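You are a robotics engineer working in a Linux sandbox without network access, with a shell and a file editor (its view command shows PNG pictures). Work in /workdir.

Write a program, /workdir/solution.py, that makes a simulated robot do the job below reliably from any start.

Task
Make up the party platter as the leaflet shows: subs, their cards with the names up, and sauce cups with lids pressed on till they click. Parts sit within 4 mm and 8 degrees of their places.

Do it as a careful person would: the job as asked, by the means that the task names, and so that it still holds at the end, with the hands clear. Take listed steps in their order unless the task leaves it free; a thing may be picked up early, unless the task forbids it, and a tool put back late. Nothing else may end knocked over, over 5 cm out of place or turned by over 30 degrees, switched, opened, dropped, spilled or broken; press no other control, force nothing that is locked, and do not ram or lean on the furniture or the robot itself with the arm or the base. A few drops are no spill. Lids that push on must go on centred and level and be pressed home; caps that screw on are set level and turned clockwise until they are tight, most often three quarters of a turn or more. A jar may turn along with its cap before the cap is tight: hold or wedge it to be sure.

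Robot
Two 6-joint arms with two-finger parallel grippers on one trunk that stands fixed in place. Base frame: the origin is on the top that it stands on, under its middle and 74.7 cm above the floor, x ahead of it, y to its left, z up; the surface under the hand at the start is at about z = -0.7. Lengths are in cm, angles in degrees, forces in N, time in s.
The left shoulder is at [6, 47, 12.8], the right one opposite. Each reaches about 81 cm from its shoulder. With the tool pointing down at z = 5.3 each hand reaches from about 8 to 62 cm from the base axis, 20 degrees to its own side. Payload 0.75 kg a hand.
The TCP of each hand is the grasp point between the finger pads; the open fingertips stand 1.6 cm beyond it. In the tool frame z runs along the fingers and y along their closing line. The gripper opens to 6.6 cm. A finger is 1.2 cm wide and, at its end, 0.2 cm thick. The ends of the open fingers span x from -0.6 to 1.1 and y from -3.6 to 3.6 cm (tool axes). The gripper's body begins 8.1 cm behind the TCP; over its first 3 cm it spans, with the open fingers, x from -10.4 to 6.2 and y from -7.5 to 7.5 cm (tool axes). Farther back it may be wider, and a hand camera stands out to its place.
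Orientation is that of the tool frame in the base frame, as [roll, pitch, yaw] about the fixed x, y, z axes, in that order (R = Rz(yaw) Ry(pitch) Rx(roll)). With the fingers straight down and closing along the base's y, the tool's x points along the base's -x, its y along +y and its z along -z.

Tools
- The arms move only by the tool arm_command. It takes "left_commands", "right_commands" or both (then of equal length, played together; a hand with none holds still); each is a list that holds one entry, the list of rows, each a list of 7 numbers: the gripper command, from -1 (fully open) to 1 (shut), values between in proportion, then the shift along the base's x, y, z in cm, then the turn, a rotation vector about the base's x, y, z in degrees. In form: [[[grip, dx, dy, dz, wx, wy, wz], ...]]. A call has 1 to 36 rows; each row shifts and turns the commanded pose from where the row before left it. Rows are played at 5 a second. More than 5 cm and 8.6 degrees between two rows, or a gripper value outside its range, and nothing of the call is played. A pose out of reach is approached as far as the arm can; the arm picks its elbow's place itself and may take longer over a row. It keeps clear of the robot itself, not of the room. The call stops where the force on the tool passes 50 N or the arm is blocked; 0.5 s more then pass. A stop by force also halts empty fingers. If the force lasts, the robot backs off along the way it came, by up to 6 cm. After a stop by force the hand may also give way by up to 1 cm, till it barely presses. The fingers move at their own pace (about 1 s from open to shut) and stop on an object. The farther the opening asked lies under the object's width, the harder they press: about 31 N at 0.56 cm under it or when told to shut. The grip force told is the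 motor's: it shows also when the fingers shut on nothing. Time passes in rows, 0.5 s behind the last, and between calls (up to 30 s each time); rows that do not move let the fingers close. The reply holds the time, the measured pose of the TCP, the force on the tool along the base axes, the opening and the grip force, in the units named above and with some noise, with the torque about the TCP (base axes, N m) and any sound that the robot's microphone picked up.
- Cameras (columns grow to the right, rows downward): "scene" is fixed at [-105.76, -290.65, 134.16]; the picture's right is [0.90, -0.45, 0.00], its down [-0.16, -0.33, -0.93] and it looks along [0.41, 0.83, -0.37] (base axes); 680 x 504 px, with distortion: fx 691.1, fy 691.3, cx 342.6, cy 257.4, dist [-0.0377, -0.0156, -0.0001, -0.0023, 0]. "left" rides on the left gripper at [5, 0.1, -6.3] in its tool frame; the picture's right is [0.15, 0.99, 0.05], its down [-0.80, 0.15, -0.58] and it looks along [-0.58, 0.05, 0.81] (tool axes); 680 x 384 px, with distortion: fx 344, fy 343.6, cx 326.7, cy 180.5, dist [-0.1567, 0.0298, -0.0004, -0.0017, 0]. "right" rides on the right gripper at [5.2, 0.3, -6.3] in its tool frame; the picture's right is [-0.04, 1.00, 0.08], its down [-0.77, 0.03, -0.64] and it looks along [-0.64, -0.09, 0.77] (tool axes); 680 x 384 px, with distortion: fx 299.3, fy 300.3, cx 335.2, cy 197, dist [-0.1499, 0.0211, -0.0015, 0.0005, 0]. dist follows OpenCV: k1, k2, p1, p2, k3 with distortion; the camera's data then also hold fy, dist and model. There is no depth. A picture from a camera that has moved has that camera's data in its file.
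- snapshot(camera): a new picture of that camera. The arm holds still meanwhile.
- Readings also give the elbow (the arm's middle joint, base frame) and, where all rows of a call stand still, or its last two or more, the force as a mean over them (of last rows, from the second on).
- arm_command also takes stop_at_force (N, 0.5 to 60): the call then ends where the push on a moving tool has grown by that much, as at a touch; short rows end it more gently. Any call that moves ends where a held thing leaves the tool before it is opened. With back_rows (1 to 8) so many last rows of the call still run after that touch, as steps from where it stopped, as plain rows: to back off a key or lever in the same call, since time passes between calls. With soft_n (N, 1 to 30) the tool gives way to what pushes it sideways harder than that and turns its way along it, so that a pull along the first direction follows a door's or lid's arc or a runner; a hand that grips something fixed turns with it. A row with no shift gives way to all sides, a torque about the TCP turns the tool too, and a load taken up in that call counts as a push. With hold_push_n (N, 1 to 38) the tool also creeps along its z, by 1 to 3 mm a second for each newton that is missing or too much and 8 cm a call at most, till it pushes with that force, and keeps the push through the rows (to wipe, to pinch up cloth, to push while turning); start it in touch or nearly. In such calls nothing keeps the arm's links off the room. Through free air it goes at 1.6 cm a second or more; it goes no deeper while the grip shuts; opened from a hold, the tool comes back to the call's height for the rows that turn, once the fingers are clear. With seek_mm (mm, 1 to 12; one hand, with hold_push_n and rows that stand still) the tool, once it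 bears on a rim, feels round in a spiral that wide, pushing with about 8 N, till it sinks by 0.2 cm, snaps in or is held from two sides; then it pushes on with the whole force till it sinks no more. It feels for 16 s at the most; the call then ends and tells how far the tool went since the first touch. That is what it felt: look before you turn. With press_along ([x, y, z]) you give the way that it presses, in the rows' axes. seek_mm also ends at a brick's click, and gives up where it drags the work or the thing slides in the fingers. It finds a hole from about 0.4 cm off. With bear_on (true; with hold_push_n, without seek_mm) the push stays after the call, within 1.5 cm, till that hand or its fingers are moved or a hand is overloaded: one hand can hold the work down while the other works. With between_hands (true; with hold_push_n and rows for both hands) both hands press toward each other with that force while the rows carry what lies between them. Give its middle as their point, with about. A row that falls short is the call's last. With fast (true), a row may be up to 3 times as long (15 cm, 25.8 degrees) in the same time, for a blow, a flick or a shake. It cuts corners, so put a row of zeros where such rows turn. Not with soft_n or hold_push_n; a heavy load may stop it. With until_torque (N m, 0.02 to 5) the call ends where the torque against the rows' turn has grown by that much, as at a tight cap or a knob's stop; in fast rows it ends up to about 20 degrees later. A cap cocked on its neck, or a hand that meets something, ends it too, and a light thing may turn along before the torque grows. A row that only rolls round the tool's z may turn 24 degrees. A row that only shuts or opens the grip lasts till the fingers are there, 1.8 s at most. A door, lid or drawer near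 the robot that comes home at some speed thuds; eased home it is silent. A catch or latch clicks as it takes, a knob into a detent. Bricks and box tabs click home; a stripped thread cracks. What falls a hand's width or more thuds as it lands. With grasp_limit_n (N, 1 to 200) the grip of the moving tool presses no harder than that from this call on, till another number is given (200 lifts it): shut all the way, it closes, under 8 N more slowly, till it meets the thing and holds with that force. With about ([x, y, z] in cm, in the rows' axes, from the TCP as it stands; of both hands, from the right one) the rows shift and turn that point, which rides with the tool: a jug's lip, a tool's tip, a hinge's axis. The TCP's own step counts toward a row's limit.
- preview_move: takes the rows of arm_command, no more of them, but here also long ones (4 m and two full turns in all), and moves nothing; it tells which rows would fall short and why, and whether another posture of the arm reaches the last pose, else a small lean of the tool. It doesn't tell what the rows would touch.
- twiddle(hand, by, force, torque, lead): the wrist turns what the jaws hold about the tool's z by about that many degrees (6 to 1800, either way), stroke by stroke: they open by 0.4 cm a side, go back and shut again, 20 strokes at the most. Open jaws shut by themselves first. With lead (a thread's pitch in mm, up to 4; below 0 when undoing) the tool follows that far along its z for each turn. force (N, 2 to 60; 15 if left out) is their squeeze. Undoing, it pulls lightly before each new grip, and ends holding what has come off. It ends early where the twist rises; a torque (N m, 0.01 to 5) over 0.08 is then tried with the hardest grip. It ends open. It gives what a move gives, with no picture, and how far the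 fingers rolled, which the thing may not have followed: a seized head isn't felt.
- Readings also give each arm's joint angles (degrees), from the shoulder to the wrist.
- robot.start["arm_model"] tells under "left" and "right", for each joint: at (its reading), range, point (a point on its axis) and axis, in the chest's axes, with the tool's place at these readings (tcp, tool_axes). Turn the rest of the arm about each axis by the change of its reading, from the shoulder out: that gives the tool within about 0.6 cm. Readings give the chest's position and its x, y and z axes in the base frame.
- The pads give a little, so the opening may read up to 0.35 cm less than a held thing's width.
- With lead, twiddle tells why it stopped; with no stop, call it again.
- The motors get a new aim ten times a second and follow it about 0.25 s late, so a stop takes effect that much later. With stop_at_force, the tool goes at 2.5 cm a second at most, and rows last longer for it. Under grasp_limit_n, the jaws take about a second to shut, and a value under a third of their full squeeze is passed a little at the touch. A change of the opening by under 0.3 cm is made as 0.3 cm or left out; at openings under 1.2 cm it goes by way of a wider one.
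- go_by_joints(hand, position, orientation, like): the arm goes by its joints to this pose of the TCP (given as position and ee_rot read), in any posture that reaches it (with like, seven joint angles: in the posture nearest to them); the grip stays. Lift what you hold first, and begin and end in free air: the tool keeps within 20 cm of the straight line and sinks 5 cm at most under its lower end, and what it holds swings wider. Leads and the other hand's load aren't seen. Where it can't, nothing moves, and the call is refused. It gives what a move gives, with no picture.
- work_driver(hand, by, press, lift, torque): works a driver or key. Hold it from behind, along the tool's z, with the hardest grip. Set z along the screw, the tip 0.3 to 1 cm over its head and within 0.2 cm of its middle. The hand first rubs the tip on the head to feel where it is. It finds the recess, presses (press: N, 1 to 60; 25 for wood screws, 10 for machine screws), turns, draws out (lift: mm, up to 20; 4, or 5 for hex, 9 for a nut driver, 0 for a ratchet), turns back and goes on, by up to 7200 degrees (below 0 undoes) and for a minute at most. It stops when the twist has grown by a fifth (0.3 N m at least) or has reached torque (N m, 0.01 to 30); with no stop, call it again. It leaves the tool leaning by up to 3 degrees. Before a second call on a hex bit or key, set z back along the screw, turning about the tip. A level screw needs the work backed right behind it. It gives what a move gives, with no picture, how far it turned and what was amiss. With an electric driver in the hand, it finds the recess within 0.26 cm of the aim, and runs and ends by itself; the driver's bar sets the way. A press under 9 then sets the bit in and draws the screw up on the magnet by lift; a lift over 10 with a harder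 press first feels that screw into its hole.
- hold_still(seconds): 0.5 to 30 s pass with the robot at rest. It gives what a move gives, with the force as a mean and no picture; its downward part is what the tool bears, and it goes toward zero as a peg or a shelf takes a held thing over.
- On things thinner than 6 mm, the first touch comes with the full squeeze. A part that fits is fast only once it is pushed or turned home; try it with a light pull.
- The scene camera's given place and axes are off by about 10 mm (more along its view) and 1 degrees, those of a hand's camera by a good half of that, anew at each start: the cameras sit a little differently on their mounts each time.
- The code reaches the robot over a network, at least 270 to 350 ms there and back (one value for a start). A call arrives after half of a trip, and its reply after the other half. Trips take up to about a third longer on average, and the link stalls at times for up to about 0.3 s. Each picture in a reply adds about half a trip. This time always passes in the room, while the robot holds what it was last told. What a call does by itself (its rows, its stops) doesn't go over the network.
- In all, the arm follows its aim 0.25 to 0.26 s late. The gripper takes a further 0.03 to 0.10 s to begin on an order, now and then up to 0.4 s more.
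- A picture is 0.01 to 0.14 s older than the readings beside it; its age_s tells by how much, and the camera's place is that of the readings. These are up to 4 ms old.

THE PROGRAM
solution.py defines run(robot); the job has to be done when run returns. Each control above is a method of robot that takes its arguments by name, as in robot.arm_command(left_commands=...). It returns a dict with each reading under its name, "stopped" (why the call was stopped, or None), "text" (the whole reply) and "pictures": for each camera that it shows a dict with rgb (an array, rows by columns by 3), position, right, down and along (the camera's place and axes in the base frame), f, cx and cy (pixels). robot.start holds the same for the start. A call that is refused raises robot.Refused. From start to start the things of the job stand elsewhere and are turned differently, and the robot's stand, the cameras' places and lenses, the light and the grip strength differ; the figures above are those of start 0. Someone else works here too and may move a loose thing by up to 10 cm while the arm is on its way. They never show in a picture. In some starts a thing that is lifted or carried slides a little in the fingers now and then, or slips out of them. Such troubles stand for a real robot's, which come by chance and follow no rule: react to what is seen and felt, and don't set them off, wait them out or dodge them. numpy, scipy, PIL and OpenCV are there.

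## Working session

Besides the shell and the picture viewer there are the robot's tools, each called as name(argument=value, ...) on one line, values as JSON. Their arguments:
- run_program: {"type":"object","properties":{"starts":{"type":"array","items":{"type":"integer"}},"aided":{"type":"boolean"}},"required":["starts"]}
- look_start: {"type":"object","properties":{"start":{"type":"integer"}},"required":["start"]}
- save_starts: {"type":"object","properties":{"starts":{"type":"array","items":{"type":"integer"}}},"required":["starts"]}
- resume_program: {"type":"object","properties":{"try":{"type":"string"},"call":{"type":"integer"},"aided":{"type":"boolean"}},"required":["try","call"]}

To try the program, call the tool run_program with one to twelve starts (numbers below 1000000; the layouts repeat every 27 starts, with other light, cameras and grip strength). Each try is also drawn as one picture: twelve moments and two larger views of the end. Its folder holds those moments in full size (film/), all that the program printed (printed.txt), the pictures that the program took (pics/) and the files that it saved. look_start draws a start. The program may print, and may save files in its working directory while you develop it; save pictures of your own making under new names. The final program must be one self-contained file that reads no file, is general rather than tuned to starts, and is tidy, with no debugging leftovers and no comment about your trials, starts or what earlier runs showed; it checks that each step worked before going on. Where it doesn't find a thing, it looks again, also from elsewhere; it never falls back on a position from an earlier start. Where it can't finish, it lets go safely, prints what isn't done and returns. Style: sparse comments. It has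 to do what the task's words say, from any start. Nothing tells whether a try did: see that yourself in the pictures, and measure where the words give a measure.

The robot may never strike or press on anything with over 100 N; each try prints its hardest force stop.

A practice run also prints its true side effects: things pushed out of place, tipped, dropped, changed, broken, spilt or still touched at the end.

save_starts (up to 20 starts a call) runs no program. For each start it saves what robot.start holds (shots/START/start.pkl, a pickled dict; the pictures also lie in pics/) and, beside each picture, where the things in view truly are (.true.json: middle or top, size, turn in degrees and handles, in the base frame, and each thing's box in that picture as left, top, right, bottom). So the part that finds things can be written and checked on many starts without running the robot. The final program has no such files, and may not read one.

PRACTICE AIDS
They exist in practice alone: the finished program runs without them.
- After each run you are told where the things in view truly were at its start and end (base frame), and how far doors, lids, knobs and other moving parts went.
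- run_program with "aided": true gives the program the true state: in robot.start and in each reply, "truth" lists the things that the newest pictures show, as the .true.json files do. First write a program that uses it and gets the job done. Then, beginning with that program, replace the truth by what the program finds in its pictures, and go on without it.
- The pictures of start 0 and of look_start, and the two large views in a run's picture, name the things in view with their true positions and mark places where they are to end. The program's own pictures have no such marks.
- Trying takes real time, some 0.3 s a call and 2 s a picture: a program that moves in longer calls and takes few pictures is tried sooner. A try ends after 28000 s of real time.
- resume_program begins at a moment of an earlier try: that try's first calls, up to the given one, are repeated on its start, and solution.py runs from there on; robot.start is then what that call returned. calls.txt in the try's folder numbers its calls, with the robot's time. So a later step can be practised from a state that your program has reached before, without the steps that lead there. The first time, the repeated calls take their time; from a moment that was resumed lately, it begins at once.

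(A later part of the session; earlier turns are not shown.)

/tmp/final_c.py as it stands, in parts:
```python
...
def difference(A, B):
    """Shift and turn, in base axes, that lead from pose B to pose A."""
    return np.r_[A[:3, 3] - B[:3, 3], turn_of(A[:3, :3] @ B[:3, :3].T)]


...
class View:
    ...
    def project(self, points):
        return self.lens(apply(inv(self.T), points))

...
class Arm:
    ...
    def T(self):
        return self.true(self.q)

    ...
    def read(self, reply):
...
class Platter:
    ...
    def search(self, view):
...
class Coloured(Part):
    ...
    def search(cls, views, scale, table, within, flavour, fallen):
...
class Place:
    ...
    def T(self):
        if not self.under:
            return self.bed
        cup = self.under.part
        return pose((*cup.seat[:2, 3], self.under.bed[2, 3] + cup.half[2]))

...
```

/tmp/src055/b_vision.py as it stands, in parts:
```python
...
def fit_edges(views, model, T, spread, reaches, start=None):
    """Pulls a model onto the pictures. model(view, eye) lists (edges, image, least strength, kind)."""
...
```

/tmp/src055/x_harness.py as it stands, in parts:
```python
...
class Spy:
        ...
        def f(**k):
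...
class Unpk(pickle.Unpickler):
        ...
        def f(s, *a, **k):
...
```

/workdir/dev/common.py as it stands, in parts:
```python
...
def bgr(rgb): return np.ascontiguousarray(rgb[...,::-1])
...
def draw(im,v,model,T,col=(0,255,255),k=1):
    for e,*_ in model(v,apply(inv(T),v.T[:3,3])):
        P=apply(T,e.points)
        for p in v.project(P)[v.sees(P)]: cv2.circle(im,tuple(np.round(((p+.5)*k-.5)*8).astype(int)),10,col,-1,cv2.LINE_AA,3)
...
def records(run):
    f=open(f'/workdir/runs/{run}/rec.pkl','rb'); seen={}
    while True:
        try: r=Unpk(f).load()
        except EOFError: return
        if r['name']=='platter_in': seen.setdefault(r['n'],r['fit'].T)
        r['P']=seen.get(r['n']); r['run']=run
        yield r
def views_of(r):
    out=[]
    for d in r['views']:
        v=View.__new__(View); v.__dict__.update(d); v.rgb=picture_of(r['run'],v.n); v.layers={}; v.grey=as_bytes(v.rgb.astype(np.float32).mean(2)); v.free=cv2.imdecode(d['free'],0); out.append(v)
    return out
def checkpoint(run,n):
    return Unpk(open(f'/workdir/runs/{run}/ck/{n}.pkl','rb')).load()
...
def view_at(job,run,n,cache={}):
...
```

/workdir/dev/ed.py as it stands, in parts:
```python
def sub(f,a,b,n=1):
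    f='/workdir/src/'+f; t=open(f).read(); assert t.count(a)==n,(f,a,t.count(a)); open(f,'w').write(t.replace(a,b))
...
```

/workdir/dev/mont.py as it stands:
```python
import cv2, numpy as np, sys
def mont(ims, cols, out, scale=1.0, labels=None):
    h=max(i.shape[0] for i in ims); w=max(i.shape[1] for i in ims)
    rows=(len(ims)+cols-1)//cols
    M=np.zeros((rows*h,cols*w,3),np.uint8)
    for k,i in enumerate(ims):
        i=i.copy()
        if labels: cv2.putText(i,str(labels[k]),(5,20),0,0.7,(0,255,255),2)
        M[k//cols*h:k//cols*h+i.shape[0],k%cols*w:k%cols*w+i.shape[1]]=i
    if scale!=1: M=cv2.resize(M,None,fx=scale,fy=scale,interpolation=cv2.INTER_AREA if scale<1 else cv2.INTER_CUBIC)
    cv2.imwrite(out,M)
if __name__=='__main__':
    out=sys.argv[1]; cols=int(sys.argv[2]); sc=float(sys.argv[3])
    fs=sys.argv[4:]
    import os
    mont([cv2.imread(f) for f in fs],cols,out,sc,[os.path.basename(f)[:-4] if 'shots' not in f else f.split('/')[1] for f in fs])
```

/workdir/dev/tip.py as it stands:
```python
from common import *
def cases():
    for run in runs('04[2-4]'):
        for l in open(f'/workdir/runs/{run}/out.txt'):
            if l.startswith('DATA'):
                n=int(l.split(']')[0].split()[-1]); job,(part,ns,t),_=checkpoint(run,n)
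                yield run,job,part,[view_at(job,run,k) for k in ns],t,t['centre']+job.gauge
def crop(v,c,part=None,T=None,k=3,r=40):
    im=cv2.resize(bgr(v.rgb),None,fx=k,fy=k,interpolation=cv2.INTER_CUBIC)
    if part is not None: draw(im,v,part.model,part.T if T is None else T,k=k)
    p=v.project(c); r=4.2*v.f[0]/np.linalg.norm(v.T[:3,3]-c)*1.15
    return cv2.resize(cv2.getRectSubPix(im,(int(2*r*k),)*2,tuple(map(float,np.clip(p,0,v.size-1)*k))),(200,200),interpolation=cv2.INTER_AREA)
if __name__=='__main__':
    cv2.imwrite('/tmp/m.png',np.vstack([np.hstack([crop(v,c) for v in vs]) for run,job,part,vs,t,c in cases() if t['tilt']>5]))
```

```bash
cd /workdir && cp /tmp/final_c.py solution.py; for s in 234 240; do grep "Trying\|FINAL" runs/059_start$s/out.txt | cut -c1-130; awk '/make_leg == lid|review/{if(p)print p; p=""; print substr($0,1,120)} / move 1 .*\] [0-9]+$/{p=$0}' runs/059_start$s/out.txt; done
```

```text
Trying again: the marinara cup doesn't sit right
Trying again: the lid of the garlic cup didn't click
FINAL su0.1 su0.1 su1.4 su0.1 su0.1 su1.5 ca0.4 ca1.1 ca1.1 cu1.5 cu1.7 cu0.6 cu1.0 li1.5 li1.7 li80.6 li159.8
601 make_leg == lid of the marinara cup left cost 1.1 last True at [12.62 -9.35  0.11] lean 0 t 1213.5
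634       move 1 [ 0.01 -0.01 -0.14 -0.1  -0.09  0.07] F [ 2. -1.  9.] 23
635 make_leg == lid of the garlic cup right cost 4.4 last True at [ 20.13 -29.32   0.16] lean 36 t 1284.1
675       move 1 [-0.01 -0.01  0.22  0.06  0.15  0.02] F [ 4.  9. 42.] 41
676 make_leg == lid of the garlic cup left cost 1.5 last True at [29.8  19.05  3.82] lean 0 t 1363.8
707       move 1 [-0.01 -0.04 -0.04 -0.08  0.07  0.12] F [-3.  4. 20.] 23
708 make_leg == lid of the pesto cup right cost 2.3 last True at [ 45.18 -31.59   0.05] lean 18 t 1426.5
740       move 1 [ 0.02  0.06  0.12  0.15 -0.06 -0.27] F [ 2.  3. 16.] 11
741 make_leg == lid of the honey mustard cup right cost 3.4 last True at [ 69.05 -23.83   0.01] lean 27 t 1492.2
779       move 1 [ 0.    0.01 -0.2  -0.27  0.07  0.02] F [-4. -7. 10.] 11
780 review
Trying again: the marinara cup doesn't sit right
Trying again: the sauce lid wasn't gripped
Trying again: the lid of the garlic cup didn't click
Trying again: the lid of the garlic cup didn't click
Trying again: the sauce lid doesn't show in the hand
FINAL su0.6 su1.9 su1.2 su0.7 su1.8 su1.4 ca2.9 ca3.4/t5 ca2.0 cu2.8 cu1.8 cu3.1 cu2.2 li76.2 li1.8 li74.1 li2.2
596 make_leg == lid of the marinara cup right cost 2.2 last True at [ 45.4  -51.06  -0.24] lean 18 t 1206.4
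636       move 1 [-0.03 -0.13 -0.26 -0.31  0.24 -0.09] F [ 6. 11. 20.] 29
637 make_leg == lid of the garlic cup right cost 1.0 last True at [ 53.25 -42.31  -0.24] lean 0 t 1293.3
652 make_leg == lid of the garlic cup right cost 1.0 last True at [ 59.2  -41.28  -0.24] lean 0 t 1334.7
691       move 1 [ 0.06  0.12  0.48  0.56 -0.21  0.  ] F [-1. -2. 41.] 41
692 make_leg == lid of the garlic cup left cost 1.0 last True at [32.37  3.19  3.43] lean 0 t 1410.0
703 make_leg == lid of the garlic cup left cost 1.5 last True at [33.16  4.51  3.39] lean 5 t 1438.2
742       move 1 [-0.02  0.07 -0.69  0.34  0.09 -0.05] F [ 0. -0. 39.] 59
743 make_leg == lid of the garlic cup right cost 19.6 last False at [32.54  3.34  3.36] lean 50 t 1522.3
755 make_leg == lid of the garlic cup right cost 1.4 last True at [ 23.03 -44.55  -0.2 ] lean 9 t 1561.7
783 make_leg == lid of the garlic cup right cost 2.5 last True at [ 67.47 -29.55  -0.25] lean 18 t 1650.8
825       move 1 [-0.11 -0.16 -0.38 -0.22  0.12  0.02] F [ 3.  3. 19.] 23
826 make_leg == lid of the pesto cup right cost 2.9 last True at [28.79  5.6   1.79] lean 32 t 1751.4
838 make_leg == lid of the pesto cup right cost 1.6 last True at [27.68  5.89  0.92] lean 14 t 1792.8
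876       move 1 [-0.11 -0.03 -0.08 -0.17  0.28  0.21] F [ 1.  3. 33.] 41
877 make_leg == lid of the honey mustard cup right cost 12.4 last True at [ 30.28 -14.93  -0.17] lean 9 t 1882.7
918 make_leg == lid of the honey mustard cup right cost 0.9 last True at [ 22.99 -44.62  -0.17] lean 9 t 2006.5
954       move 1 [ 0.01 -0.03 -0.21 -0.18 -0.04 -0.12] F [-2. -2. 24.] 35
955 review
```

```bash
cd /workdir && grep "confirm garlic" runs/059_start234/out.txt | tail -1 | cut -c1-150; awk '$1>=648 && $1<=682' runs/059_start234/out.txt | grep -v " move 1 .* [123][0-9]$" | cut -c1-150; echo; grep "confirm garlic" runs/059_start240/out.txt | tail -1 | cut -c1-150; awk '$1>=660 && $1<=757' runs/059_start240/out.txt | grep -v " move 1 .* [12345][0-9]$" | cut -c1-150
```

```text
543     confirm garlic cup l 1 87 0.95 [-0.1   0.01 -0.11  0.03  0.16 -0.  ] | err [ 0.04  0.03 -0.06] yaw -0 tilt 0/0
651     check_hold sauce lid r 1 96 0.74 [ 0.02  0.01 -0.   -1.96 -0.28 -0.01] | err [ 0.02 -0.01 -0.  ] yaw -0 tilt 2/0
651     platter_in  r 7 44 0.83 [-0.05 -0.49  0.07 -0.06  0.24  0.02] | err [-0.01 -0.53  0.07] yaw -1 tilt 0/0
651     platter_in  l 7 38 1.0 [-0.02 -0.51  0.06 -0.07  0.25  0.13] | err [ 0.02 -0.55  0.06] yaw -1 tilt 0/0
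658       move 3 [ 0.03  0.03 -0.12  0.22  0.2  -0.2 ] F [1. 2. 3.] 
659       move 1 [ 0.02 -0.01 -0.   -0.28 -0.11  0.08] F [ -4. -10.   2.] 
659 release w 6.04
668       move 3 [ 0.08  0.08  0.18  0.5  -0.2  -0.16] F [4. 8. 2.] 
669       move 1 [ 0.06  0.13  0.31  0.52 -0.11  0.  ] F [-1. -1.  6.] 5
675       move 1 [-0.01 -0.01  0.22  0.06  0.15  0.02] F [ 4.  9. 42.] 41
676 make_leg == lid of the garlic cup left cost 1.5 last True at [29.8  19.05  3.82] lean 0 t 1363.8
679     confirm sauce lid l 1 48 1.0 [ 0.11  0.54 -0.09  0.12 -0.37  0.  ] | err [0.14 0.05 0.09] yaw -0 tilt 0/0
681     confirm sauce lid l 1 119 0.83 [-0.06 -0.   -0.14 -0.12  0.26 -0.  ] | err [ 0.07  0.05 -0.05] yaw -0 tilt 1/0

541     confirm garlic cup r 1 84 0.93 [ 0.04 -0.16 -0.08  0.13  0.25  0.  ] | err [-0.02  0.13 -0.  ] yaw 0 tilt 0/0
666     check_hold sauce lid r 1 108 0.81 [-0.05 -0.04  0.07  1.77 -1.22  0.  ] 
666     platter_in  r 7 49 0.98 [-0.07 -0.03  0.    0.25  0.07 -0.16] | err [-0.05  0.03  0.  ] yaw -0 tilt 0/0
666     platter_in  l 7 46 1.0 [-0.02 -0.09 -0.    0.19  0.07  0.08] | err [-0.   -0.02 -0.  ] yaw 0 tilt 0/0
673       move 3 [ 0.01 -0.08  0.1  -0.01 -0.04 -0.04] F [1. 2. 2.] 
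674       move 2 [ 0.   -0.1   0.09 -0.37  0.15 -0.04] F [-3. -6.  0.] 
674 release w 5.71
684       move 2 [ 0.04 -0.01  0.38  0.17 -0.12 -0.  ] F [ 6. 11.  4.] 
685       move 1 [ 0.03 -0.    0.51  0.51 -0.29  0.  ] F [ 4.  6. 15.] 5
692 make_leg == lid of the garlic cup left cost 1.0 last True at [32.37  3.19  3.43] lean 0 t 1410.0
695     confirm sauce lid l 2 22 0.23 [ 0.03  0.21 -0.14 -0.02 -0.02  0.  ] 
695 find_again 
703 make_leg == lid of the garlic cup left cost 1.5 last True at [33.16  4.51  3.39] lean 5 t 1438.2
705     confirm sauce lid l 2 71 0.74 [-0.06  0.05  0.11  0.15 -0.27  0.03] 
708     confirm sauce lid l 2 137 0.69 [ 0.06 -0.07 -0.19 -0.01 -0.49  0.1 ] 
713       move 4 [ 0.19  0.11  0.08  0.01 -0.01  0.25] F [ 1. -0.  2.] 
721     check_hold sauce lid l 36 106 0.83 [ 0.02 -0.01  0.23  0.45  0.74 -0.  ] 
721     platter_in  l 7 45 0.96 [-0.02  0.09 -0.01 -0.32  0.12  0.15] | err [ 0.    0.15 -0.01] yaw 0 tilt 0/0
721     platter_in  r 7 26 0.96 [-0.03  0.12 -0.04 -0.21  0.08  0.14] | err [-0.01  0.18 -0.04] yaw 0 tilt 0/0
723       move 3 [ 0.12 -0.08  0.31 -0.41 -0.18  0.17] F [ 1. -1.  3.] 
724       move 3 [ 0.14 -0.05  0.29 -0.37 -0.37  0.1 ] F [ 2. -2.  5.] 
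724 release w 5.67
732       move 2 [ 0.06  0.01 -0.02 -0.02 -0.15  0.06] F [ 4. -6.  1.] 
733       move 1 [-0.17  0.13 -0.45  0.25  0.38  0.01] F [-0. -0.  2.] 5
743 make_leg == lid of the garlic cup right cost 19.6 last False at [32.54  3.34  3.36] lean 50 t 1522.3
746     confirm sauce lid r 2 20 0.42 [-0.03 -0.24 -0.06 -0.01 -0.07  0.  ] 
746 find_again 
755 make_leg == lid of the garlic cup right cost 1.4 last True at [ 23.03 -44.55  -0.2 ] lean 9 t 1561.7
```

```bash
cd /workdir/dev && cat > t9.py <<'E'
from tip import *
run='059_start240'; job,_,_=checkpoint(run,652); c=np.array([32.5,3.4,3.4])
vs=[v for v in (view_at(job,run,n) for n in range(660,756)) if v]; ts=[]
for v in vs:
    p=v.project(c); r=int(7.5*v.f[0]/np.linalg.norm(v.T[:3,3]-c))
    t=cv2.resize(cv2.getRectSubPix(bgr(v.rgb),(2*r,2*r),tuple(map(float,np.clip(p,0,v.size-1)))),(210,210)); cv2.putText(t,f'{v.n}{v.hand[0]}',(2,14),0,.5,(0,255,255),1); ts.append(t)
ts=(ts+[ts[0]*0]*12)[:12]
cv2.imwrite('/tmp/m.png',np.vstack([np.hstack(ts[:6]),np.hstack(ts[6:])]))
E
python3 t9.py; awk '$1>=673 && $1<=685' ../runs/059_start240/log.txt | python3 -c "
import sys,re
for l in sys.stdin: print(l.split()[0],*[re.search('right_'+k+r': (\[[^\]]*\]|[-\d.]+)',l).group(1) for k in ('position','gripper_width','grip_force','ft_force')])"
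```

```text
673 [32.5, 3.92, 4.9] 5.74 3.7 [2.1, 3.2, 1.9]
674 [32.48, 3.88, 4.67] 5.71 2.4 [-2.1, -4.1, 0.4]
675 [32.53, 4.03, 4.68] 6.61 0.2 [1.0, 2.6, 1.4]
676 [32.54, 4.05, 6.77] 6.61 0.0 [-4.9, -9.8, -0.3]
677 [32.54, 4.05, 6.77] 6.61 0.1 [-5.0, -10.0, -1.0]
678 [32.6, 4.05, 6.84] 0.0 25.3 [-5.7, -11.9, -1.5]
679 [32.6, 4.05, 6.84] 0.0 25.4 [-5.9, -12.0, -1.6]
680 [32.35, 3.66, 6.15] 0.0 26.0 [6.9, 12.8, 0.2]
681 [32.28, 3.55, 5.94] 0.0 25.8 [6.7, 11.0, 2.7]
682 [32.31, 3.64, 5.92] 0.0 25.8 [-5.1, -10.9, 0.6]
683 [32.33, 3.67, 5.94] 0.0 25.4 [6.2, 11.5, 1.1]
684 [32.34, 3.69, 5.96] 0.0 25.7 [5.9, 10.7, 3.6]
685 [32.33, 3.7, 5.94] 0.0 26.1 [2.9, 5.8, 16.0]
```

View /tmp/m.png

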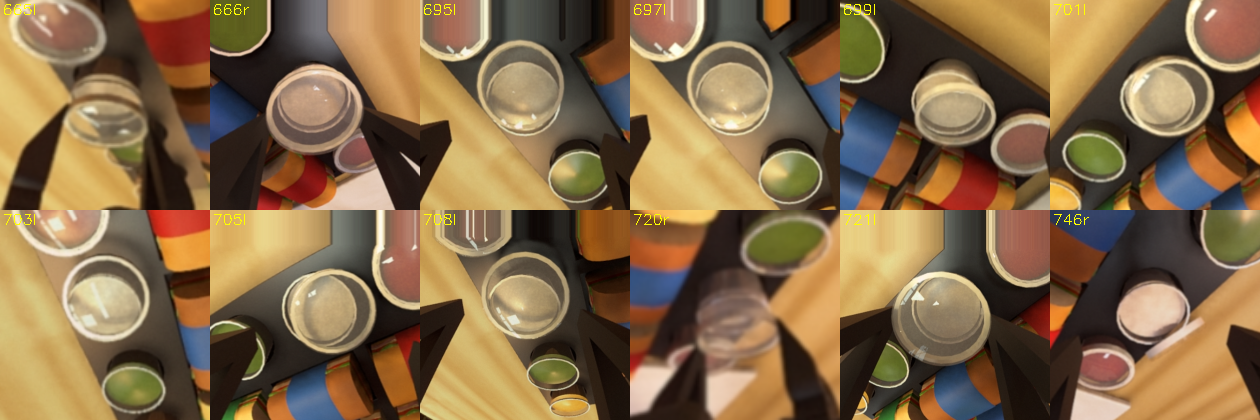

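```bash
cd /workdir && awk '($1>=637 && $1<=660) || ($1>=755 && $1<=783) || ($1>=826 && $1<=868) || ($1>=877 && $1<=918)' runs/059_start240/out.txt | grep -v "platter_in" | cut -c1-140; cd dev; cat > t10.py <<'E'
from common import *
run='059_start234'; job,_,_=checkpoint(run,635)
rs=[r for r in records(run) if r['name']=='platter_in' and r['n']==651]; print(rs[0].keys())
clear=[views_of(r)[0] for r in rs]; platter=job.platter; play=(0.7,0.7,0.1,0.3,0.3,1.5)
starts=[fit_edges(clear,m,platter.T,play,(24,16,10)).T for m in (platter.outline,platter.with_foot)]; ims=[]
for s in [platter.T]+starts:
    f=fit_edges(clear,platter.with_foot,platter.T,play,(8,6,5),s); print(difference(f.T,platter.T),f.hits,f.tried,round(f.merit,1))
for v in clear:
    im=bgr(v.rgb); draw(im,v,platter.with_foot,platter.T); ims.append(im)
cv2.imwrite('/tmp/m.png',np.hstack(ims))
E
python3 t10.py; grep -n "def merit" -A3 ../src/b_vision.py
```

```text
637 make_leg == lid of the garlic cup right cost 1.0 last True at [ 53.25 -42.31  -0.24] lean 0 t 1293.3
640     confirm sauce lid r 1 47 0.98 [ 0.07 -0.1   0.17 -0.02  0.06  0.  ] 
643     confirm sauce lid r 1 124 0.82 [-0.06  0.09 -0.17 -0.08  0.56  0.  ] 
645       move 3 [ 0.17  0.03  0.04 -0.01  0.31 -0.09] F [1. 1. 2.] 
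648 find_again 
652 make_leg == lid of the garlic cup right cost 1.0 last True at [ 59.2  -41.28  -0.24] lean 0 t 1334.7
654     confirm sauce lid r 1 45 0.94 [-0.04  0.11  0.21  0.18  0.14  0.  ] 
656     confirm sauce lid r 1 124 0.82 [ 0.06 -0.1  -0.2  -0.3   0.61 -0.  ] 
658       move 4 [ 0.18  0.    0.25  0.   -0.01 -0.03] F [1. 0. 2.] 
755 make_leg == lid of the garlic cup right cost 1.4 last True at [ 23.03 -44.55  -0.2 ] lean 9 t 1561.7
758     confirm sauce lid r 1 95 0.99 [-0.01 -0.02  0.09 -0.01  0.    0.  ] | err [-0.24  0.1   0.09] yaw 0 tilt 0/0
761     confirm sauce lid r 1 180 0.9 [-0.01  0.01 -0.04  0.11  0.14  0.  ] | err [-0.26  0.11  0.05] yaw 0 tilt 1/0
764       move 3 [ 0.04 -0.09 -0.07 -0.11  0.08 -0.18] F [ 1. -0.  4.] 
772     check_hold sauce lid r 36 49 0.43 [-0.13  0.02 -1.27 11.72 20.71 -0.42] 
774 find_again 
783 make_leg == lid of the garlic cup right cost 2.5 last True at [ 67.47 -29.55  -0.25] lean 18 t 1650.8
826 make_leg == lid of the pesto cup right cost 2.9 last True at [28.79  5.6   1.79] lean 32 t 1751.4
829     confirm sauce lid r 2 13 0.27 [-0.54 -0.01 -0.56 -0.05  0.05 -0.07] 
829 find_again 
838 make_leg == lid of the pesto cup right cost 1.6 last True at [27.68  5.89  0.92] lean 14 t 1792.8
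841     confirm sauce lid r 1 43 0.91 [-0.01 -0.07  0.07  0.   -0.03  0.  ] 
844     confirm sauce lid r 1 124 0.83 [-0.04  0.06 -0.08  0.18 -0.55  0.11] 
849       move 3 [ 0.01 -0.21 -0.05 -0.15 -0.02 -0.08] F [-1. -2.  1.] 
856     check_hold sauce lid r 36 96 0.72 [ 0.03  0.08  0.14  0.74 -0.95 -0.  ] 
858       move 3 [ 0.06  0.09  0.03  0.07 -0.12 -0.2 ] F [0. 1. 2.] 
859       move 2 [ 0.06  0.14  0.02  0.03 -0.09 -0.18] F [0. 1. 2.] 
859 release w 5.77
877 make_leg == lid of the honey mustard cup right cost 12.4 last True at [ 30.28 -14.93  -0.17] lean 9 t 1882.7
880     confirm sauce lid r 2 0 0.0 [0. 0. 0. 0. 0. 0.] 
880 find_again 
892 look_round 
918 make_leg == lid of the honey mustard cup right cost 0.9 last True at [ 22.99 -44.62  -0.17] lean 9 t 2006.5
dict_keys(['name', 'n', 'part', 'T0', 'fit', 'truth', 'gauge', 'platter', 'parts', 'views', 'P', 'run'])
[-0.04  0.04  0.07 -0.09  0.26  0.06] 82 89 75.6
[-0.05 -0.49  0.07 -0.05  0.24  0.05] 83 91 75.7
[-0.04  0.04  0.07 -0.09  0.26  0.06] 82 89 75.6
209:    def merit(self):
210-        return self.hits * self.share
211-
212-
```

View /tmp/m.png

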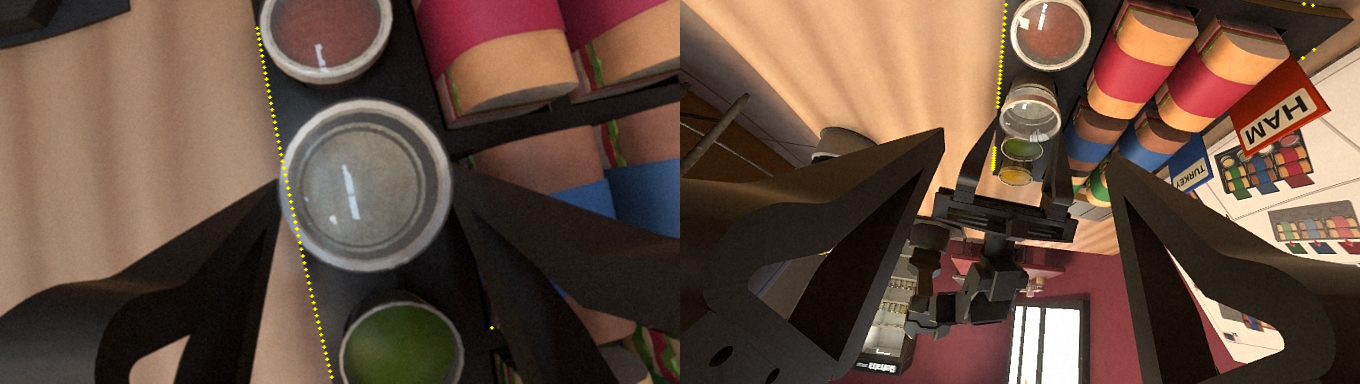

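```bash
cd /workdir && python3 - <<'E'
import glob,re,numpy as np
rows=[]
for f in sorted(glob.glob('runs/0[345][0-9]_*/out.txt')):
    r=int(f[5:8])
    if r<33 or r in(51,52,53): continue
    for blk in open(f).read().split('make_leg == ')[1:]:
        if not blk.startswith('lid'): continue
        p=re.findall(r'move 1 \[(.*?)\] F \[(.*?)\] (\d+)\n',blk)
        low=re.findall(r'move \d+ \[(.*?)\] F \[.*?\] \n\d+ release',blk)
        if p:
            z=[float(a.split()[2]) for a,_,_ in p]
            rows.append((z[0],z[min(1,len(z)-1)],z[min(2,len(z)-1)],z[-1],len(z),float(low[-1].split()[2]) if low else 9,"didn't click" in blk,f[5:17]))
ok=np.array([r[:6] for r in rows if not r[6]]); print(len(ok)); print(np.percentile(ok,[0,1,5,50,95,99,100],axis=0).round(2))
for r in sorted(rows,key=lambda r:-r[1])[:10]: print(r)
E
```

```text
104
[[-0.26 -0.36 -0.36 -0.69  1.   -0.18]
 [-0.26 -0.26 -0.32 -0.38  1.   -0.17]
 [-0.18 -0.2  -0.25 -0.35  1.   -0.11]
 [ 0.03 -0.02 -0.05 -0.08  3.    0.04]
 [ 0.23  0.12  0.13  0.09  6.    0.22]
 [ 0.25  0.19  0.18  0.16  7.    0.3 ]
 [ 0.27  0.24  0.24  0.24  8.    0.3 ]]
(0.51, 0.5, 0.49, 0.48, 7, 0.09, True, '059_start240')
(0.31, 0.27, 0.31, 0.22, 7, -0.0, True, '059_start234')
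(0.24, 0.24, 0.24, 0.24, 1, 0.01, False, '040_start133')
(0.22, 0.19, 0.18, 0.08, 5, -0.03, False, '040_start116')
(0.23, 0.18, 0.16, 0.03, 4, -0.16, False, '040_start124')
(0.27, 0.16, 0.16, 0.16, 2, -0.13, False, '039_start123')
(0.23, 0.14, 0.14, 0.14, 2, -0.18, False, '039_start117')
(0.16, 0.12, 0.12, -0.02, 5, 0.01, False, '040_start126')
(0.24, 0.12, 0.12, 0.12, 2, -0.12, False, '059_start234')
(0.16, 0.11, 0.01, 0.01, 3, -0.07, False, '040_start121')
```

```bash
cd /workdir/dev && cat > t11.py <<'E'
from common import *
import itertools
play=(0.7,0.7,0.1,0.3,0.3,1.5); n=0
for run in sum((runs(p) for p in sys.argv[1:]),[]):
    ck=sorted(int(os.path.basename(f)[:-4]) for f in glob.glob(f'/workdir/runs/{run}/ck/*')); job,_,_=checkpoint(run,ck[0]); platter=job.platter
    for k,g in itertools.groupby((r for r in records(run) if r['name']=='platter_in'),key=lambda r:r['n']):
        rs=list(g)[:2]; r=rs[0]
        if not r['truth']: continue
        try: clear=[views_of(x)[0] for x in rs]
        except Exception: continue
        platter.T=r['platter'] if isinstance(r['platter'],np.ndarray) else r['platter'].T; n+=1
        starts=[fit_edges(clear,m,platter.T,play,(24,16,10)).T for m in (platter.outline,platter.with_foot)]
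        F=[fit_edges(clear,platter.with_foot,platter.T,play,(8,6,5),s) for s in [platter.T]+starts]
        b=max(F,key=lambda f:f.merit); c=np.array(r['truth']['centre'])+r['gauge']
        if np.linalg.norm((b.T-F[0].T)[:2,3])>0.12:
            print(run,k,'merit %.1f -> %.1f'%(F[0].merit,b.merit),'err %.2f -> %.2f'%tuple(np.linalg.norm(f.T[:2,3]-c[:2]) for f in (F[0],b)),'shift %.2f -> %.2f'%tuple(np.linalg.norm((f.T-platter.T)[:2,3]) for f in (F[0],b)),flush=True)
print(n)
E
(timeout 560 python3 t11.py 040 > /tmp/a.txt 2>&1 &) ; timeout 560 python3 t11.py 05[479] 039 > /tmp/b.txt 2>&1; sleep 10; tail -25 /tmp/a.txt /tmp/b.txt 2>/dev/null || cat /tmp/a.txt /tmp/b.txt
```

```text
Traceback (most recent call last):
  File "/workdir/dev/t11.py", line 14, in <module>
    b=max(F,key=lambda f:f.merit); c=np.array(r['truth']['centre'])+r['gauge']
                                              ~~~~~~~~~~^^^^^^^^^^
TypeError: list indices must be integers or slices, not str
Traceback (most recent call last):
  File "/workdir/dev/t11.py", line 14, in <module>
    b=max(F,key=lambda f:f.merit); c=np.array(r['truth']['centre'])+r['gauge']
                                              ~~~~~~~~~~^^^^^^^^^^
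TypeError: list indices must be integers or slices, not str
```

```bash
cd /workdir/dev && python3 - <<'E'
s=open('t11.py').read()
s=s.replace("if not r['truth']: continue","r['truth']=([t for t in r['truth'] if 'platter' in t['name']] or [None])[0]\n        if not r['truth']: continue")
open('t11.py','w').write(s)
E
timeout 560 python3 t11.py 040 > /tmp/a.txt 2>&1 & timeout 560 python3 t11.py '05[479]' 039 > /tmp/b.txt 2>&1; wait; cat /tmp/a.txt /tmp/b.txt | cut -c1-120 | head -50
```

```text
040_start112 510 merit 85.0 -> 102.7 err 0.33 -> 0.34 shift 0.31 -> 0.33
040_start112 523 merit 85.8 -> 89.4 err 0.33 -> 0.39 shift 0.31 -> 0.37
040_start116 374 merit 46.0 -> 52.3 err 0.07 -> 0.19 shift 0.09 -> 0.23
040_start116 386 merit 18.7 -> 27.9 err 0.19 -> 0.32 shift 0.09 -> 0.22
040_start116 430 merit 21.0 -> 21.8 err 0.18 -> 0.32 shift 0.08 -> 0.22
040_start116 443 merit 21.0 -> 24.8 err 0.17 -> 0.32 shift 0.09 -> 0.23
040_start118 412 merit 36.9 -> 47.5 err 0.04 -> 0.39 shift 0.07 -> 0.42
040_start118 747 merit 47.2 -> 56.0 err 0.06 -> 0.39 shift 0.04 -> 0.34
040_start127 359 merit 127.5 -> 136.4 err 0.10 -> 0.07 shift 0.09 -> 0.17
040_start133 562 merit 126.1 -> 127.7 err 0.14 -> 0.37 shift 0.02 -> 0.21
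040_start133 707 merit 152.2 -> 157.1 err 0.16 -> 0.38 shift 0.09 -> 0.36
040_start134 550 merit 155.6 -> 169.3 err 0.09 -> 0.36 shift 0.10 -> 0.38
040_start134 560 merit 139.5 -> 151.6 err 0.11 -> 0.36 shift 0.11 -> 0.38
459
054_start131 613 merit 30.8 -> 115.6 err 0.82 -> 0.09 shift 0.08 -> 0.87
054_start131 626 merit 39.9 -> 107.1 err 0.48 -> 0.09 shift 0.56 -> 0.83
059_start234 562 merit 86.7 -> 99.6 err 0.12 -> 0.16 shift 0.14 -> 0.14
059_start234 651 merit 75.6 -> 75.7 err 0.01 -> 0.53 shift 0.05 -> 0.49
039_start117 748 merit 74.9 -> 95.2 err 0.16 -> 0.30 shift 0.06 -> 0.20
039_start120 540 merit 95.7 -> 134.0 err 0.03 -> 0.24 shift 0.02 -> 0.25
039_start120 551 merit 109.3 -> 129.0 err 0.03 -> 0.27 shift 0.03 -> 0.28
039_start121 332 merit 24.6 -> 68.8 err 1.52 -> 0.48 shift 0.06 -> 0.99
039_start123 329 merit 26.3 -> 43.6 err 0.02 -> 0.25 shift 0.06 -> 0.24
039_start123 362 merit 28.1 -> 45.2 err 0.03 -> 0.29 shift 0.06 -> 0.28
039_start123 395 merit 36.9 -> 49.1 err 0.10 -> 0.37 shift 0.03 -> 0.24
039_start123 444 merit 46.5 -> 60.0 err 0.12 -> 0.40 shift 0.04 -> 0.28
039_start123 567 merit 39.6 -> 64.0 err 0.37 -> 0.04 shift 0.41 -> 0.68
039_start128 701 merit 122.7 -> 158.2 err 0.10 -> 0.35 shift 0.04 -> 0.29
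039_start132 430 merit 80.0 -> 83.9 err 0.12 -> 0.18 shift 0.15 -> 0.33
548
```

```bash
cd /workdir && cmp solution.py /tmp/final_c.py && cat src/[a-w]_*.py | cmp - solution.py && wc -l solution.py && ls src && grep -n "def platter_in" -A45 src/g_survey.py
```

```text
2381 solution.py
a_geom.py
b_vision.py
c_arm.py
d_platter.py
e_parts.py
f_plan.py
g_survey.py
h_hands.py
i_job.py
x_harness.py
206:    def platter_in(self, views):
207-        """The platter's pose as the first view has it, if it shows where expected. Ties the other views to that."""
208-        platter, clear, play = self.platter, [self.visible(view) for view in views], (0.7, 0.7, 0.1, 0.3, 0.3, 1.5)
209-        starts = [fit_edges(clear, model, platter.T, play, (24, 16, 10)).T for model in (platter.outline, platter.with_foot)]
210-        T = max((fit_edges(clear, platter.with_foot, platter.T, play, (8, 6, 5), start) for start in [platter.T] + starts),
211-                key=lambda fit: fit.merit).T
212-        fits = [fit_edges([view], platter.with_foot, T, (0.1, 0.1, 0.05, 0.2, 0.2, 0.3), (6, 4, 3)) for view in clear]
213-        if sum(fit.hits - 0.55 * fit.tried for fit in fits) < 8:
214-            return None
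215-        poses = [fit.T if fit.share > 0.6 else T for fit in fits]
216-        for view, seen in zip(views[1:], poses[1:]):
217-            view.T = poses[0] @ inv(seen) @ view.T
218-        return poses[0]
219-
220-    def move_platter(self, T):
221-        self.platter.T = pose((*T[:2, 3], self.platter.T[2, 3]), rot_z(bearing(T[:3, 0])))
222-        for part in self.parts:
223-            if part.seat is not None:
224-                part.T = self.platter.T @ part.seat
225-
226-    def find_platter_again(self):
227-        arms = [arm for arm in self.arms if not arm.load]
228-        self.platter.loads = [type(part)(part.seat, part.scale).solid() for part in self.parts if part.seat is not None]
229-        for distance, way, arm in itertools.product((25, 31), (0, 70, -70), arms):
230-            view = self.look_at(self.platter.T[:3, 3], distance, lambda Ts: Ts[:, :3, 0] @ heading(way), arm)
231-            old = self.platter.T
232-            for guess in (lambda: old, lambda: self.platter.lock(view, old).T, lambda: self.platter.search(view).T):
233-                self.move_platter(guess())
234-                if (T := self.platter_in([view])) is not None:
235-                    return self.move_platter(T)
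236-            self.move_platter(old)
237-        raise Failure("the platter can't be found again")
```

```bash
cd /workdir && grep -n "merit" src/*.py | head -30 && grep -n "class Fit" -A22 src/b_vision.py
```

```text
src/b_vision.py:209:    def merit(self):
src/d_platter.py:59:            best = max(best, fit_edges([view], self.model, T, spread, (12, 8, 5, 3, 3), start), key=lambda f: f.merit)
src/e_parts.py:424:                           key=lambda fit: fit.merit)
src/e_parts.py:540:            options.append((fit.merit * self.margin_share(views, fit.T) ** 4, self.scale, fit.T))
src/g_survey.py:161:            fit = max(fit, fit_edges(views, self.unsunk(part.model, T), T, part.PLAY, reaches), key=lambda f: f.merit)
src/g_survey.py:211:                key=lambda fit: fit.merit).T
src/h_hands.py:86:            if fit.merit * (0.3 + fit.least_share) > (1.1 + abs(swing) / 80) * best.merit * (0.3 + best.least_share):
src/x_harness.py:52:                for views, model, _, fit in (last[-len(a[0]):] if name == 'platter_in' else [max(last, key=lambda l: l[3].merit + 1e3 * (l[3].T is getattr(a[0], 'load', a[0]).T))] if last else []):
196:class Fit:
197-    """A model's pose, with what speaks for it."""
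198-
199-    def __init__(self, T):
200-        self.T = T
201-        self.tried = self.hits = self.least_share = 0
202-        self.information = np.zeros((6, 6))
203-
204-    @property
205-    def share(self):
206-        return self.hits / max(self.tried, 1)
207-
208-    @property
209-    def merit(self):
210-        return self.hits * self.share
211-
212-
213-def slopes(view, T, points, normals):
214-    """How far model points move along their normals in the picture for each nudge of the model's pose."""
215-    P = apply(T, points)
216-    px = view.lens(P + 1e-3 * np.r_[np.zeros((1, 3)), T[:3, :3].T][:, None])
217-    g = np.sum((px[1:] - px[0]) * normals, 2).T / 1e-3
218-    return px[0], np.c_[g, np.radians(np.cross(points, g))]
```

```bash
cd /workdir && cat dev/meas.py && cat src/i_job.py
```

```text
from common import *
from scipy.optimize import least_squares
D={240:"40.5 -1.2 -98 40.5 8.8 47.7 7.9 52.2 7.2 46.4 -1.9 39.4 -1.1 51.5 -2.6 45.0 -11.8 38.0 -10.9 50.2 -12.6 33.3 10.9 32.5 3.5 31.4 -3.9 30.6 -11.4",
241:"41.2 -9.9 -83 38.9 -0.4 45.7 0.4 50.5 1.0 40.0 -10.0 46.9 -9.4 51.6 -8.8 48.1 -19.2 41.2 -19.7 52.8 -18.5 31.5 0.2 32.2 -7.4 33.3 -14.5 34.0 -22.1",
242:"36.1 -13.5 -96 43.0 -3.9 35.9 -3.2 48.2 -4.5 42.1 -14.2 34.8 -13.4 47.2 -14.7 41.2 -24.4 33.9 -23.7 46.2 -24.7 28.5 -1.2 27.5 -8.9 26.8 -16.7 26.0 -24.2",
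243:"35.4 -4.4 -88 41.0 6.1 33.5 5.7 46.2 6.3 41.3 -4.2 34.2 -4.4 46.5 -4.1 34.5 -14.9 41.7 -14.5 46.8 -14.4 26.0 6.8 26.2 -0.9 26.5 -8.6 26.8 -16.4",
244:"34.7 16.4 -78 38.7 27.9 31.1 26.4 43.5 28.9 40.7 17.6 33.5 16.1 45.8 18.7 35.5 5.8 42.7 7.5 47.6 8.3 23.3 26.1 25.0 18.5 26.6 10.7 28.2 3.1",
245:"35.2 -11.0 -92 34.4 -0.6 41.7 -1.1 47.0 -1.1 34.0 -10.9 41.2 -11.3 46.2 -11.3 33.6 -21.2 40.8 -21.4 45.9 -21.5 26.7 0.8 26.5 -6.9 26.1 -14.4 25.9 -22.1",
246:"31.1 7.7 1 20.6 13.7 20.7 6.0 20.4 18.7 31.1 6.4 30.9 13.9 30.9 19.2 41.7 6.6 41.5 14.2 41.4 19.5 19.5 -1.7 27.6 -1.6 35.5 -1.2 43.1 -1.3",
247:"40.7 -1.1 92 34.9 -11.8 42.4 -11.3 29.8 -11.8 34.6 -1.2 42.1 -1.1 29.4 -1.4 34.1 9.1 41.5 9.4 29.0 8.8 50.1 -12.5 49.8 -4.7 49.5 3.0 49.2 11.0",
248:"32.7 -4.6 -96 39.8 4.9 32.6 5.7 44.9 4.4 31.5 -4.5 38.6 -5.4 43.5 -5.8 37.5 -15.5 30.4 -14.7 42.7 -15.9 25.1 7.6 24.3 0.0 23.6 -7.6 22.7 -15.2",
249:"40.5 -6.7 -68 35.8 1.6 42.1 4.1 46.6 5.9 39.4 -7.2 45.6 -4.6 49.8 -2.8 42.8 -15.8 49.2 -13.3 53.5 -11.6 28.8 -0.1 31.5 -6.7 34.4 -13.2 37.1 -19.5",
250:"40.7 -14.2 -85 45.8 -3.9 38.7 -4.6 50.5 -3.5 46.4 -13.7 39.4 -14.4 51.3 -13.4 40.3 -23.9 47.3 -23.6 52.3 -23.1 31.2 -3.9 31.8 -11.2 32.4 -18.7 33.2 -26.0",
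251:"37.6 7.7 -89 43.2 17.6 36.3 17.4 48.2 17.5 43.2 7.9 36.3 7.8 47.8 7.8 36.7 -1.9 43.4 -1.7 48.2 -1.9 29.0 18.7 29.1 11.1 29.3 4.1 29.2 -3.4"}
N=np.array([p for k in range(3) for p in [*Platter.POCKETS[k],Platter.SLOTS[k]]]+list(Platter.WELLS))[:,:2]
for s,d in D.items():
    v=np.array(d.split(),float); P=v[3:].reshape(-1,2)
    def res(x):
        Q=(P-v[:2])@rot_z(v[2]+x[0])[:2,:2]; k=np.linalg.norm(Q[:,None]-N*x[1],axis=2).argmin(1); return (Q-N[k]*x[1]).ravel()
    x=least_squares(res,[0,.95],bounds=([-.5,.8],[.5,1.1])).x; e=np.linalg.norm(res(x).reshape(-1,2),axis=1)*10
    print(s,x.round(3),'subs %.1f cards %.1f cups %.1f'%(e[[0,1,3,4,6,7]].max(),e[[2,5,8]].max(),e[9:].max()))


# ---------------------------------------------------------------- the job

class Place:
    """Where a part belongs, in the platter's frame. A lid's place follows its cup's."""

    def __init__(self, kind, flavour, point, scale, under=None):
        self.kind, self.flavour, self.scale, self.under, self.part = kind, flavour, scale, under, None
        self.depth = (kind.HALF[2] if under else Platter.DEPTH) * scale
        self.bed = pose(np.multiply(point, scale) + (kind.HALF[2] * scale - self.depth) * UP)

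    def __str__(self):
        return f"lid of the {self.under}" if self.under else f"{self.flavour} {self.kind.__name__.lower()}"

    @property
    def T(self):
        if not self.under:
            return self.bed
        cup = self.under.part
        return pose((*cup.seat[:2, 3], self.under.bed[2, 3] + cup.half[2]))

    def holds(self, seat, slack=0.0):
        foot = (self.depth / 2 - self.kind.HALF[2] * self.scale) * UP
        off = apply(seat, foot) - apply(self.T, foot)
        turned = abs(wrap(bearing(seat[:3, 0]), 180)) if issubclass(self.kind, Coloured) else 0
        near = np.hypot(*off[:2]) < self.kind.LEEWAY + slack and abs(off[2]) < 0.45 + slack
        return near and max(turned, angle_between(seat[:3, 2], UP)) < 7 + 10 * slack


class Job(Hands):
    def __init__(self, robot):
        super().__init__(robot)
        self.steps = []

    def prepare(self):
        self.get_bearings()
        self.take_stock()
        (columns, sauces), scale = self.read_leaflet(), self.platter.scale
        subs = [[Place(Sub, f, point, scale) for point in Platter.POCKETS[columns.index(f)]] for f in FLAVOURS]
        cards = [Place(Card, f, Platter.SLOTS[columns.index(f)], scale) for f in FLAVOURS]
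        cups = [Place(Cup, f, Platter.WELLS[sauces.index(f)], scale) for f in SAUCES]
        self.steps = subs + [cards] + [[cup] for cup in cups] + [[Place(Lid, None, (0, 0, 0), scale, cup)] for cup in cups]

    def best_leg(self, place):
        spare = [p for p in self.parts if isinstance(p, place.kind) and p.flavour == place.flavour and p.seat is None]
        if not spare:
            raise Failure(f"no {place} was found")
        goal = self.platter.T @ place.T
        in_the_way = [part for part in spare if part.solid().distance(goal[:3, 3]) < 1.5]
        return min((self.route(part, goal) for part in in_the_way or spare), key=lambda leg: leg.cost)

    def seated(self, part, place, views, slack=0.0):
        """Whether the views show the part in the place; if so it counts as put there."""
        platter = self.platter_in(views)
        if platter is None or not self.confirm(part, views) or not place.holds(inv(platter) @ part.T, slack):
            return False
        place.part, part.seat = part, inv(platter) @ part.T
        self.move_platter(platter)
        return True

    def make_leg(self, leg, place):
        arm, part, before = leg.arm, leg.part, leg.part.T

        def dislike(Ts):
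            return 3 * (Ts[:, :3, 1] @ (before @ leg.grasp)[:3, 1]) ** 2 + 6 * part.end_on((Ts @ arm.mount)[:, :3, 3])

        side_view = self.look_at(part.at, 15, dislike, arm)
        if not self.confirm(part, [side_view]):
            return self.find_again(part)
        on_platter = not place.under and self.platter.solid().distance(part.at) < 3
        if on_platter and self.seated(part, place, [side_view], 0.01 * len(self.failed_at)):
            return
        if isinstance(part, Round):
            part.T = pose(part.at, before)
        leg = self.route(part, self.platter.T @ place.T)
        if leg.cost > 200:
            raise Mishap(f"there is no way to take the {part}")
        arm, leg.arm.asked = leg.arm, part.opening
        self.park(self.other(arm))
        self.pick(arm, part, leg.grasp, side_view)
        if leg.stop is None:
            arm = self.hand_over(arm, self.platter.T @ place.T)
        elif not leg.last:
            return self.set_aside(arm, leg.stop)
        self.deliver(arm, place)

    def deliver(self, arm, place):
        part, arm.clicked = arm.load, False
        (self.slot_in if isinstance(part, Card) else self.set_in)(arm, place)
        if place.under:
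            if not self.press(arm, part):
                raise Mishap(f"the {place} didn't click")
            place.part, part.seat = part, place.T
        else:
            part.T = self.turned_like(part, self.platter.T @ place.T)
            if not self.seated(part, place, [arm.look(), self.other(arm).look()]):
                raise Mishap(f"the {part} doesn't sit right")

    def let_go(self, arm):
        """Sets down whatever the hand holds, as nearly upright as it can."""
        if arm.holding:
            part, options = arm.load, []
            righting = turn_between(part.T[:3, 2], UP) if isinstance(part, Cup) else part.turn_onto(UP)
            spots = np.array([pose(spot) for spot in self.free_spots(part)])
            for share, yaw in itertools.product((1, 0.8, 0.6, 0.4, 0.2, 0), range(0, 360, 30)):
                R = rot_z(yaw) @ turn(share * righting)
                height = -((part.solid().corners() - part.at) @ R[2]).min()
                Ts = spots @ pose(height * UP, R @ part.T[:3, :3]) @ inv(arm.hold)
                options += zip(self.strain(arm, Ts, part) + (1 - share) * np.linalg.norm(righting) / 3, Ts)
            cost, T = min(options, key=lambda option: option[0])
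            if cost < 60:
                self.park(self.other(arm))
                self.travel(arm, shifted(T, 1.5 * UP))
                self.lower(arm, T)
        if arm.load:
            self.release(arm)
        elif arm.asked == 0:
            arm.jaws(min(arm.width + 2.5, OPEN))

    def advance(self, place):
        for arm in self.arms:
            if part := arm.load:
                arm.squeeze(part.SQUEEZE)
            if part and not arm.holding:
                arm.load, part.SQUEEZE = None, min(type(part).SQUEEZE + 0.6, 200)
                if not self.other(arm).load:
                    self.find_again(part)
            elif not isinstance(part, Card):
                self.let_go(arm)
        for arm in self.arms:
            if arm.load:
                goal = self.platter.T @ place.T
                return self.deliver(arm if self.way_to_put(arm, goal)[1] < 15 else self.hand_over(arm, goal), place)
        self.make_leg(self.best_leg(place), place)

    def fill(self, place):
        for _ in range(12):
            try:
                self.advance(place)
            except Mishap as mishap:
                print(f"Trying again: {mishap}")
                self.failed_at += [arm.T for arm in self.arms]
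            if place.part:
                return self.failed_at.clear()
        raise Failure(f"the {place} couldn't be put in place")

    def order_cost(self, places):
        """What it costs to fill the places in this order, each part then being in the way of the later ones."""
        cost = 0
        for k, place in enumerate(places):
            self.reserved = [p.kind(self.platter.T @ p.T, p.scale).solid() for p in places[:k]]
            cost += min(self.best_leg(place).cost, 200)
        self.reserved = []
        return cost

    def work(self):
        for step in self.steps:
            while empty := [place for place in step if not place.part]:
                self.fill(min(itertools.permutations(empty), key=self.order_cost)[0])

    def review(self):
        """Looks the full platter over and puts right what has shifted. Gives the lids that don't show."""
        views, doubtful = [self.look_at(self.platter.T[:3, 3], 24, None, arm) for arm in self.arms], []
        for place in sum(self.steps, []):
            part = place.part
            closer = (self.look_at(part.at, distance) for distance in (15, 19))
            for view in itertools.chain(best_views(views, part.at, 2), closer):
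                part.T = self.platter.T @ part.seat
                if isinstance(part, Cup) or self.seated(part, place, [view], 0.2):
                    break
            else:
                if place.under:
                    doubtful.append(place)
                else:
                    place.part = part.seat = None
                    self.fill(place)
        return doubtful

    def withdraw(self):
        for arm, step in itertools.product(self.arms * 2, (self.let_go, self.park)):
            with suppress(Mishap):
                step(arm)


def run(robot):
    job = Job(robot)
    try:
        job.prepare()
        job.work()
        for place in job.review():
            print(f"The {place} clicked, but doesn't show in its place.")
    except (Failure, Mishap) as trouble:
        print(f"Stopping: {trouble}")
    job.withdraw()
    undone = [str(place) for place in sum(job.steps, []) if not place.part] if job.steps else ["everything"]
    print("Not done: " + ", ".join(undone) if undone else "The platter is made up.")
```

```bash
cd /workdir/dev && python3 - <<'E'
from ed import *
sub('g_survey.py', '''        T = max((fit_edges(clear, platter.with_foot, platter.T, play, (8, 6, 5), start) for start in [platter.T] + starts),
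                key=lambda fit: fit.merit).T
''', '''        fits = [fit_edges(clear, platter.with_foot, platter.T, play, (8, 6, 5), start) for start in [platter.T] + starts]
        T = max(fits, key=lambda fit: fit.merit * (1.45 if fit is fits[0] else 1)).T
''')
E
cd /workdir && cat src/[a-w]_*.py > solution.py && diff solution.py /tmp/final_c.py; python3 -c "import ast;ast.parse(open('/workdir/solution.py').read())" && cp solution.py /tmp/final_d.py
```

```text
1909,1910c1909,1910
<         fits = [fit_edges(clear, platter.with_foot, platter.T, play, (8, 6, 5), start) for start in [platter.T] + starts]
<         T = max(fits, key=lambda fit: fit.merit * (1.45 if fit is fits[0] else 1)).T
---
>         T = max((fit_edges(clear, platter.with_foot, platter.T, play, (8, 6, 5), start) for start in [platter.T] + starts),
>                 key=lambda fit: fit.merit).T
```

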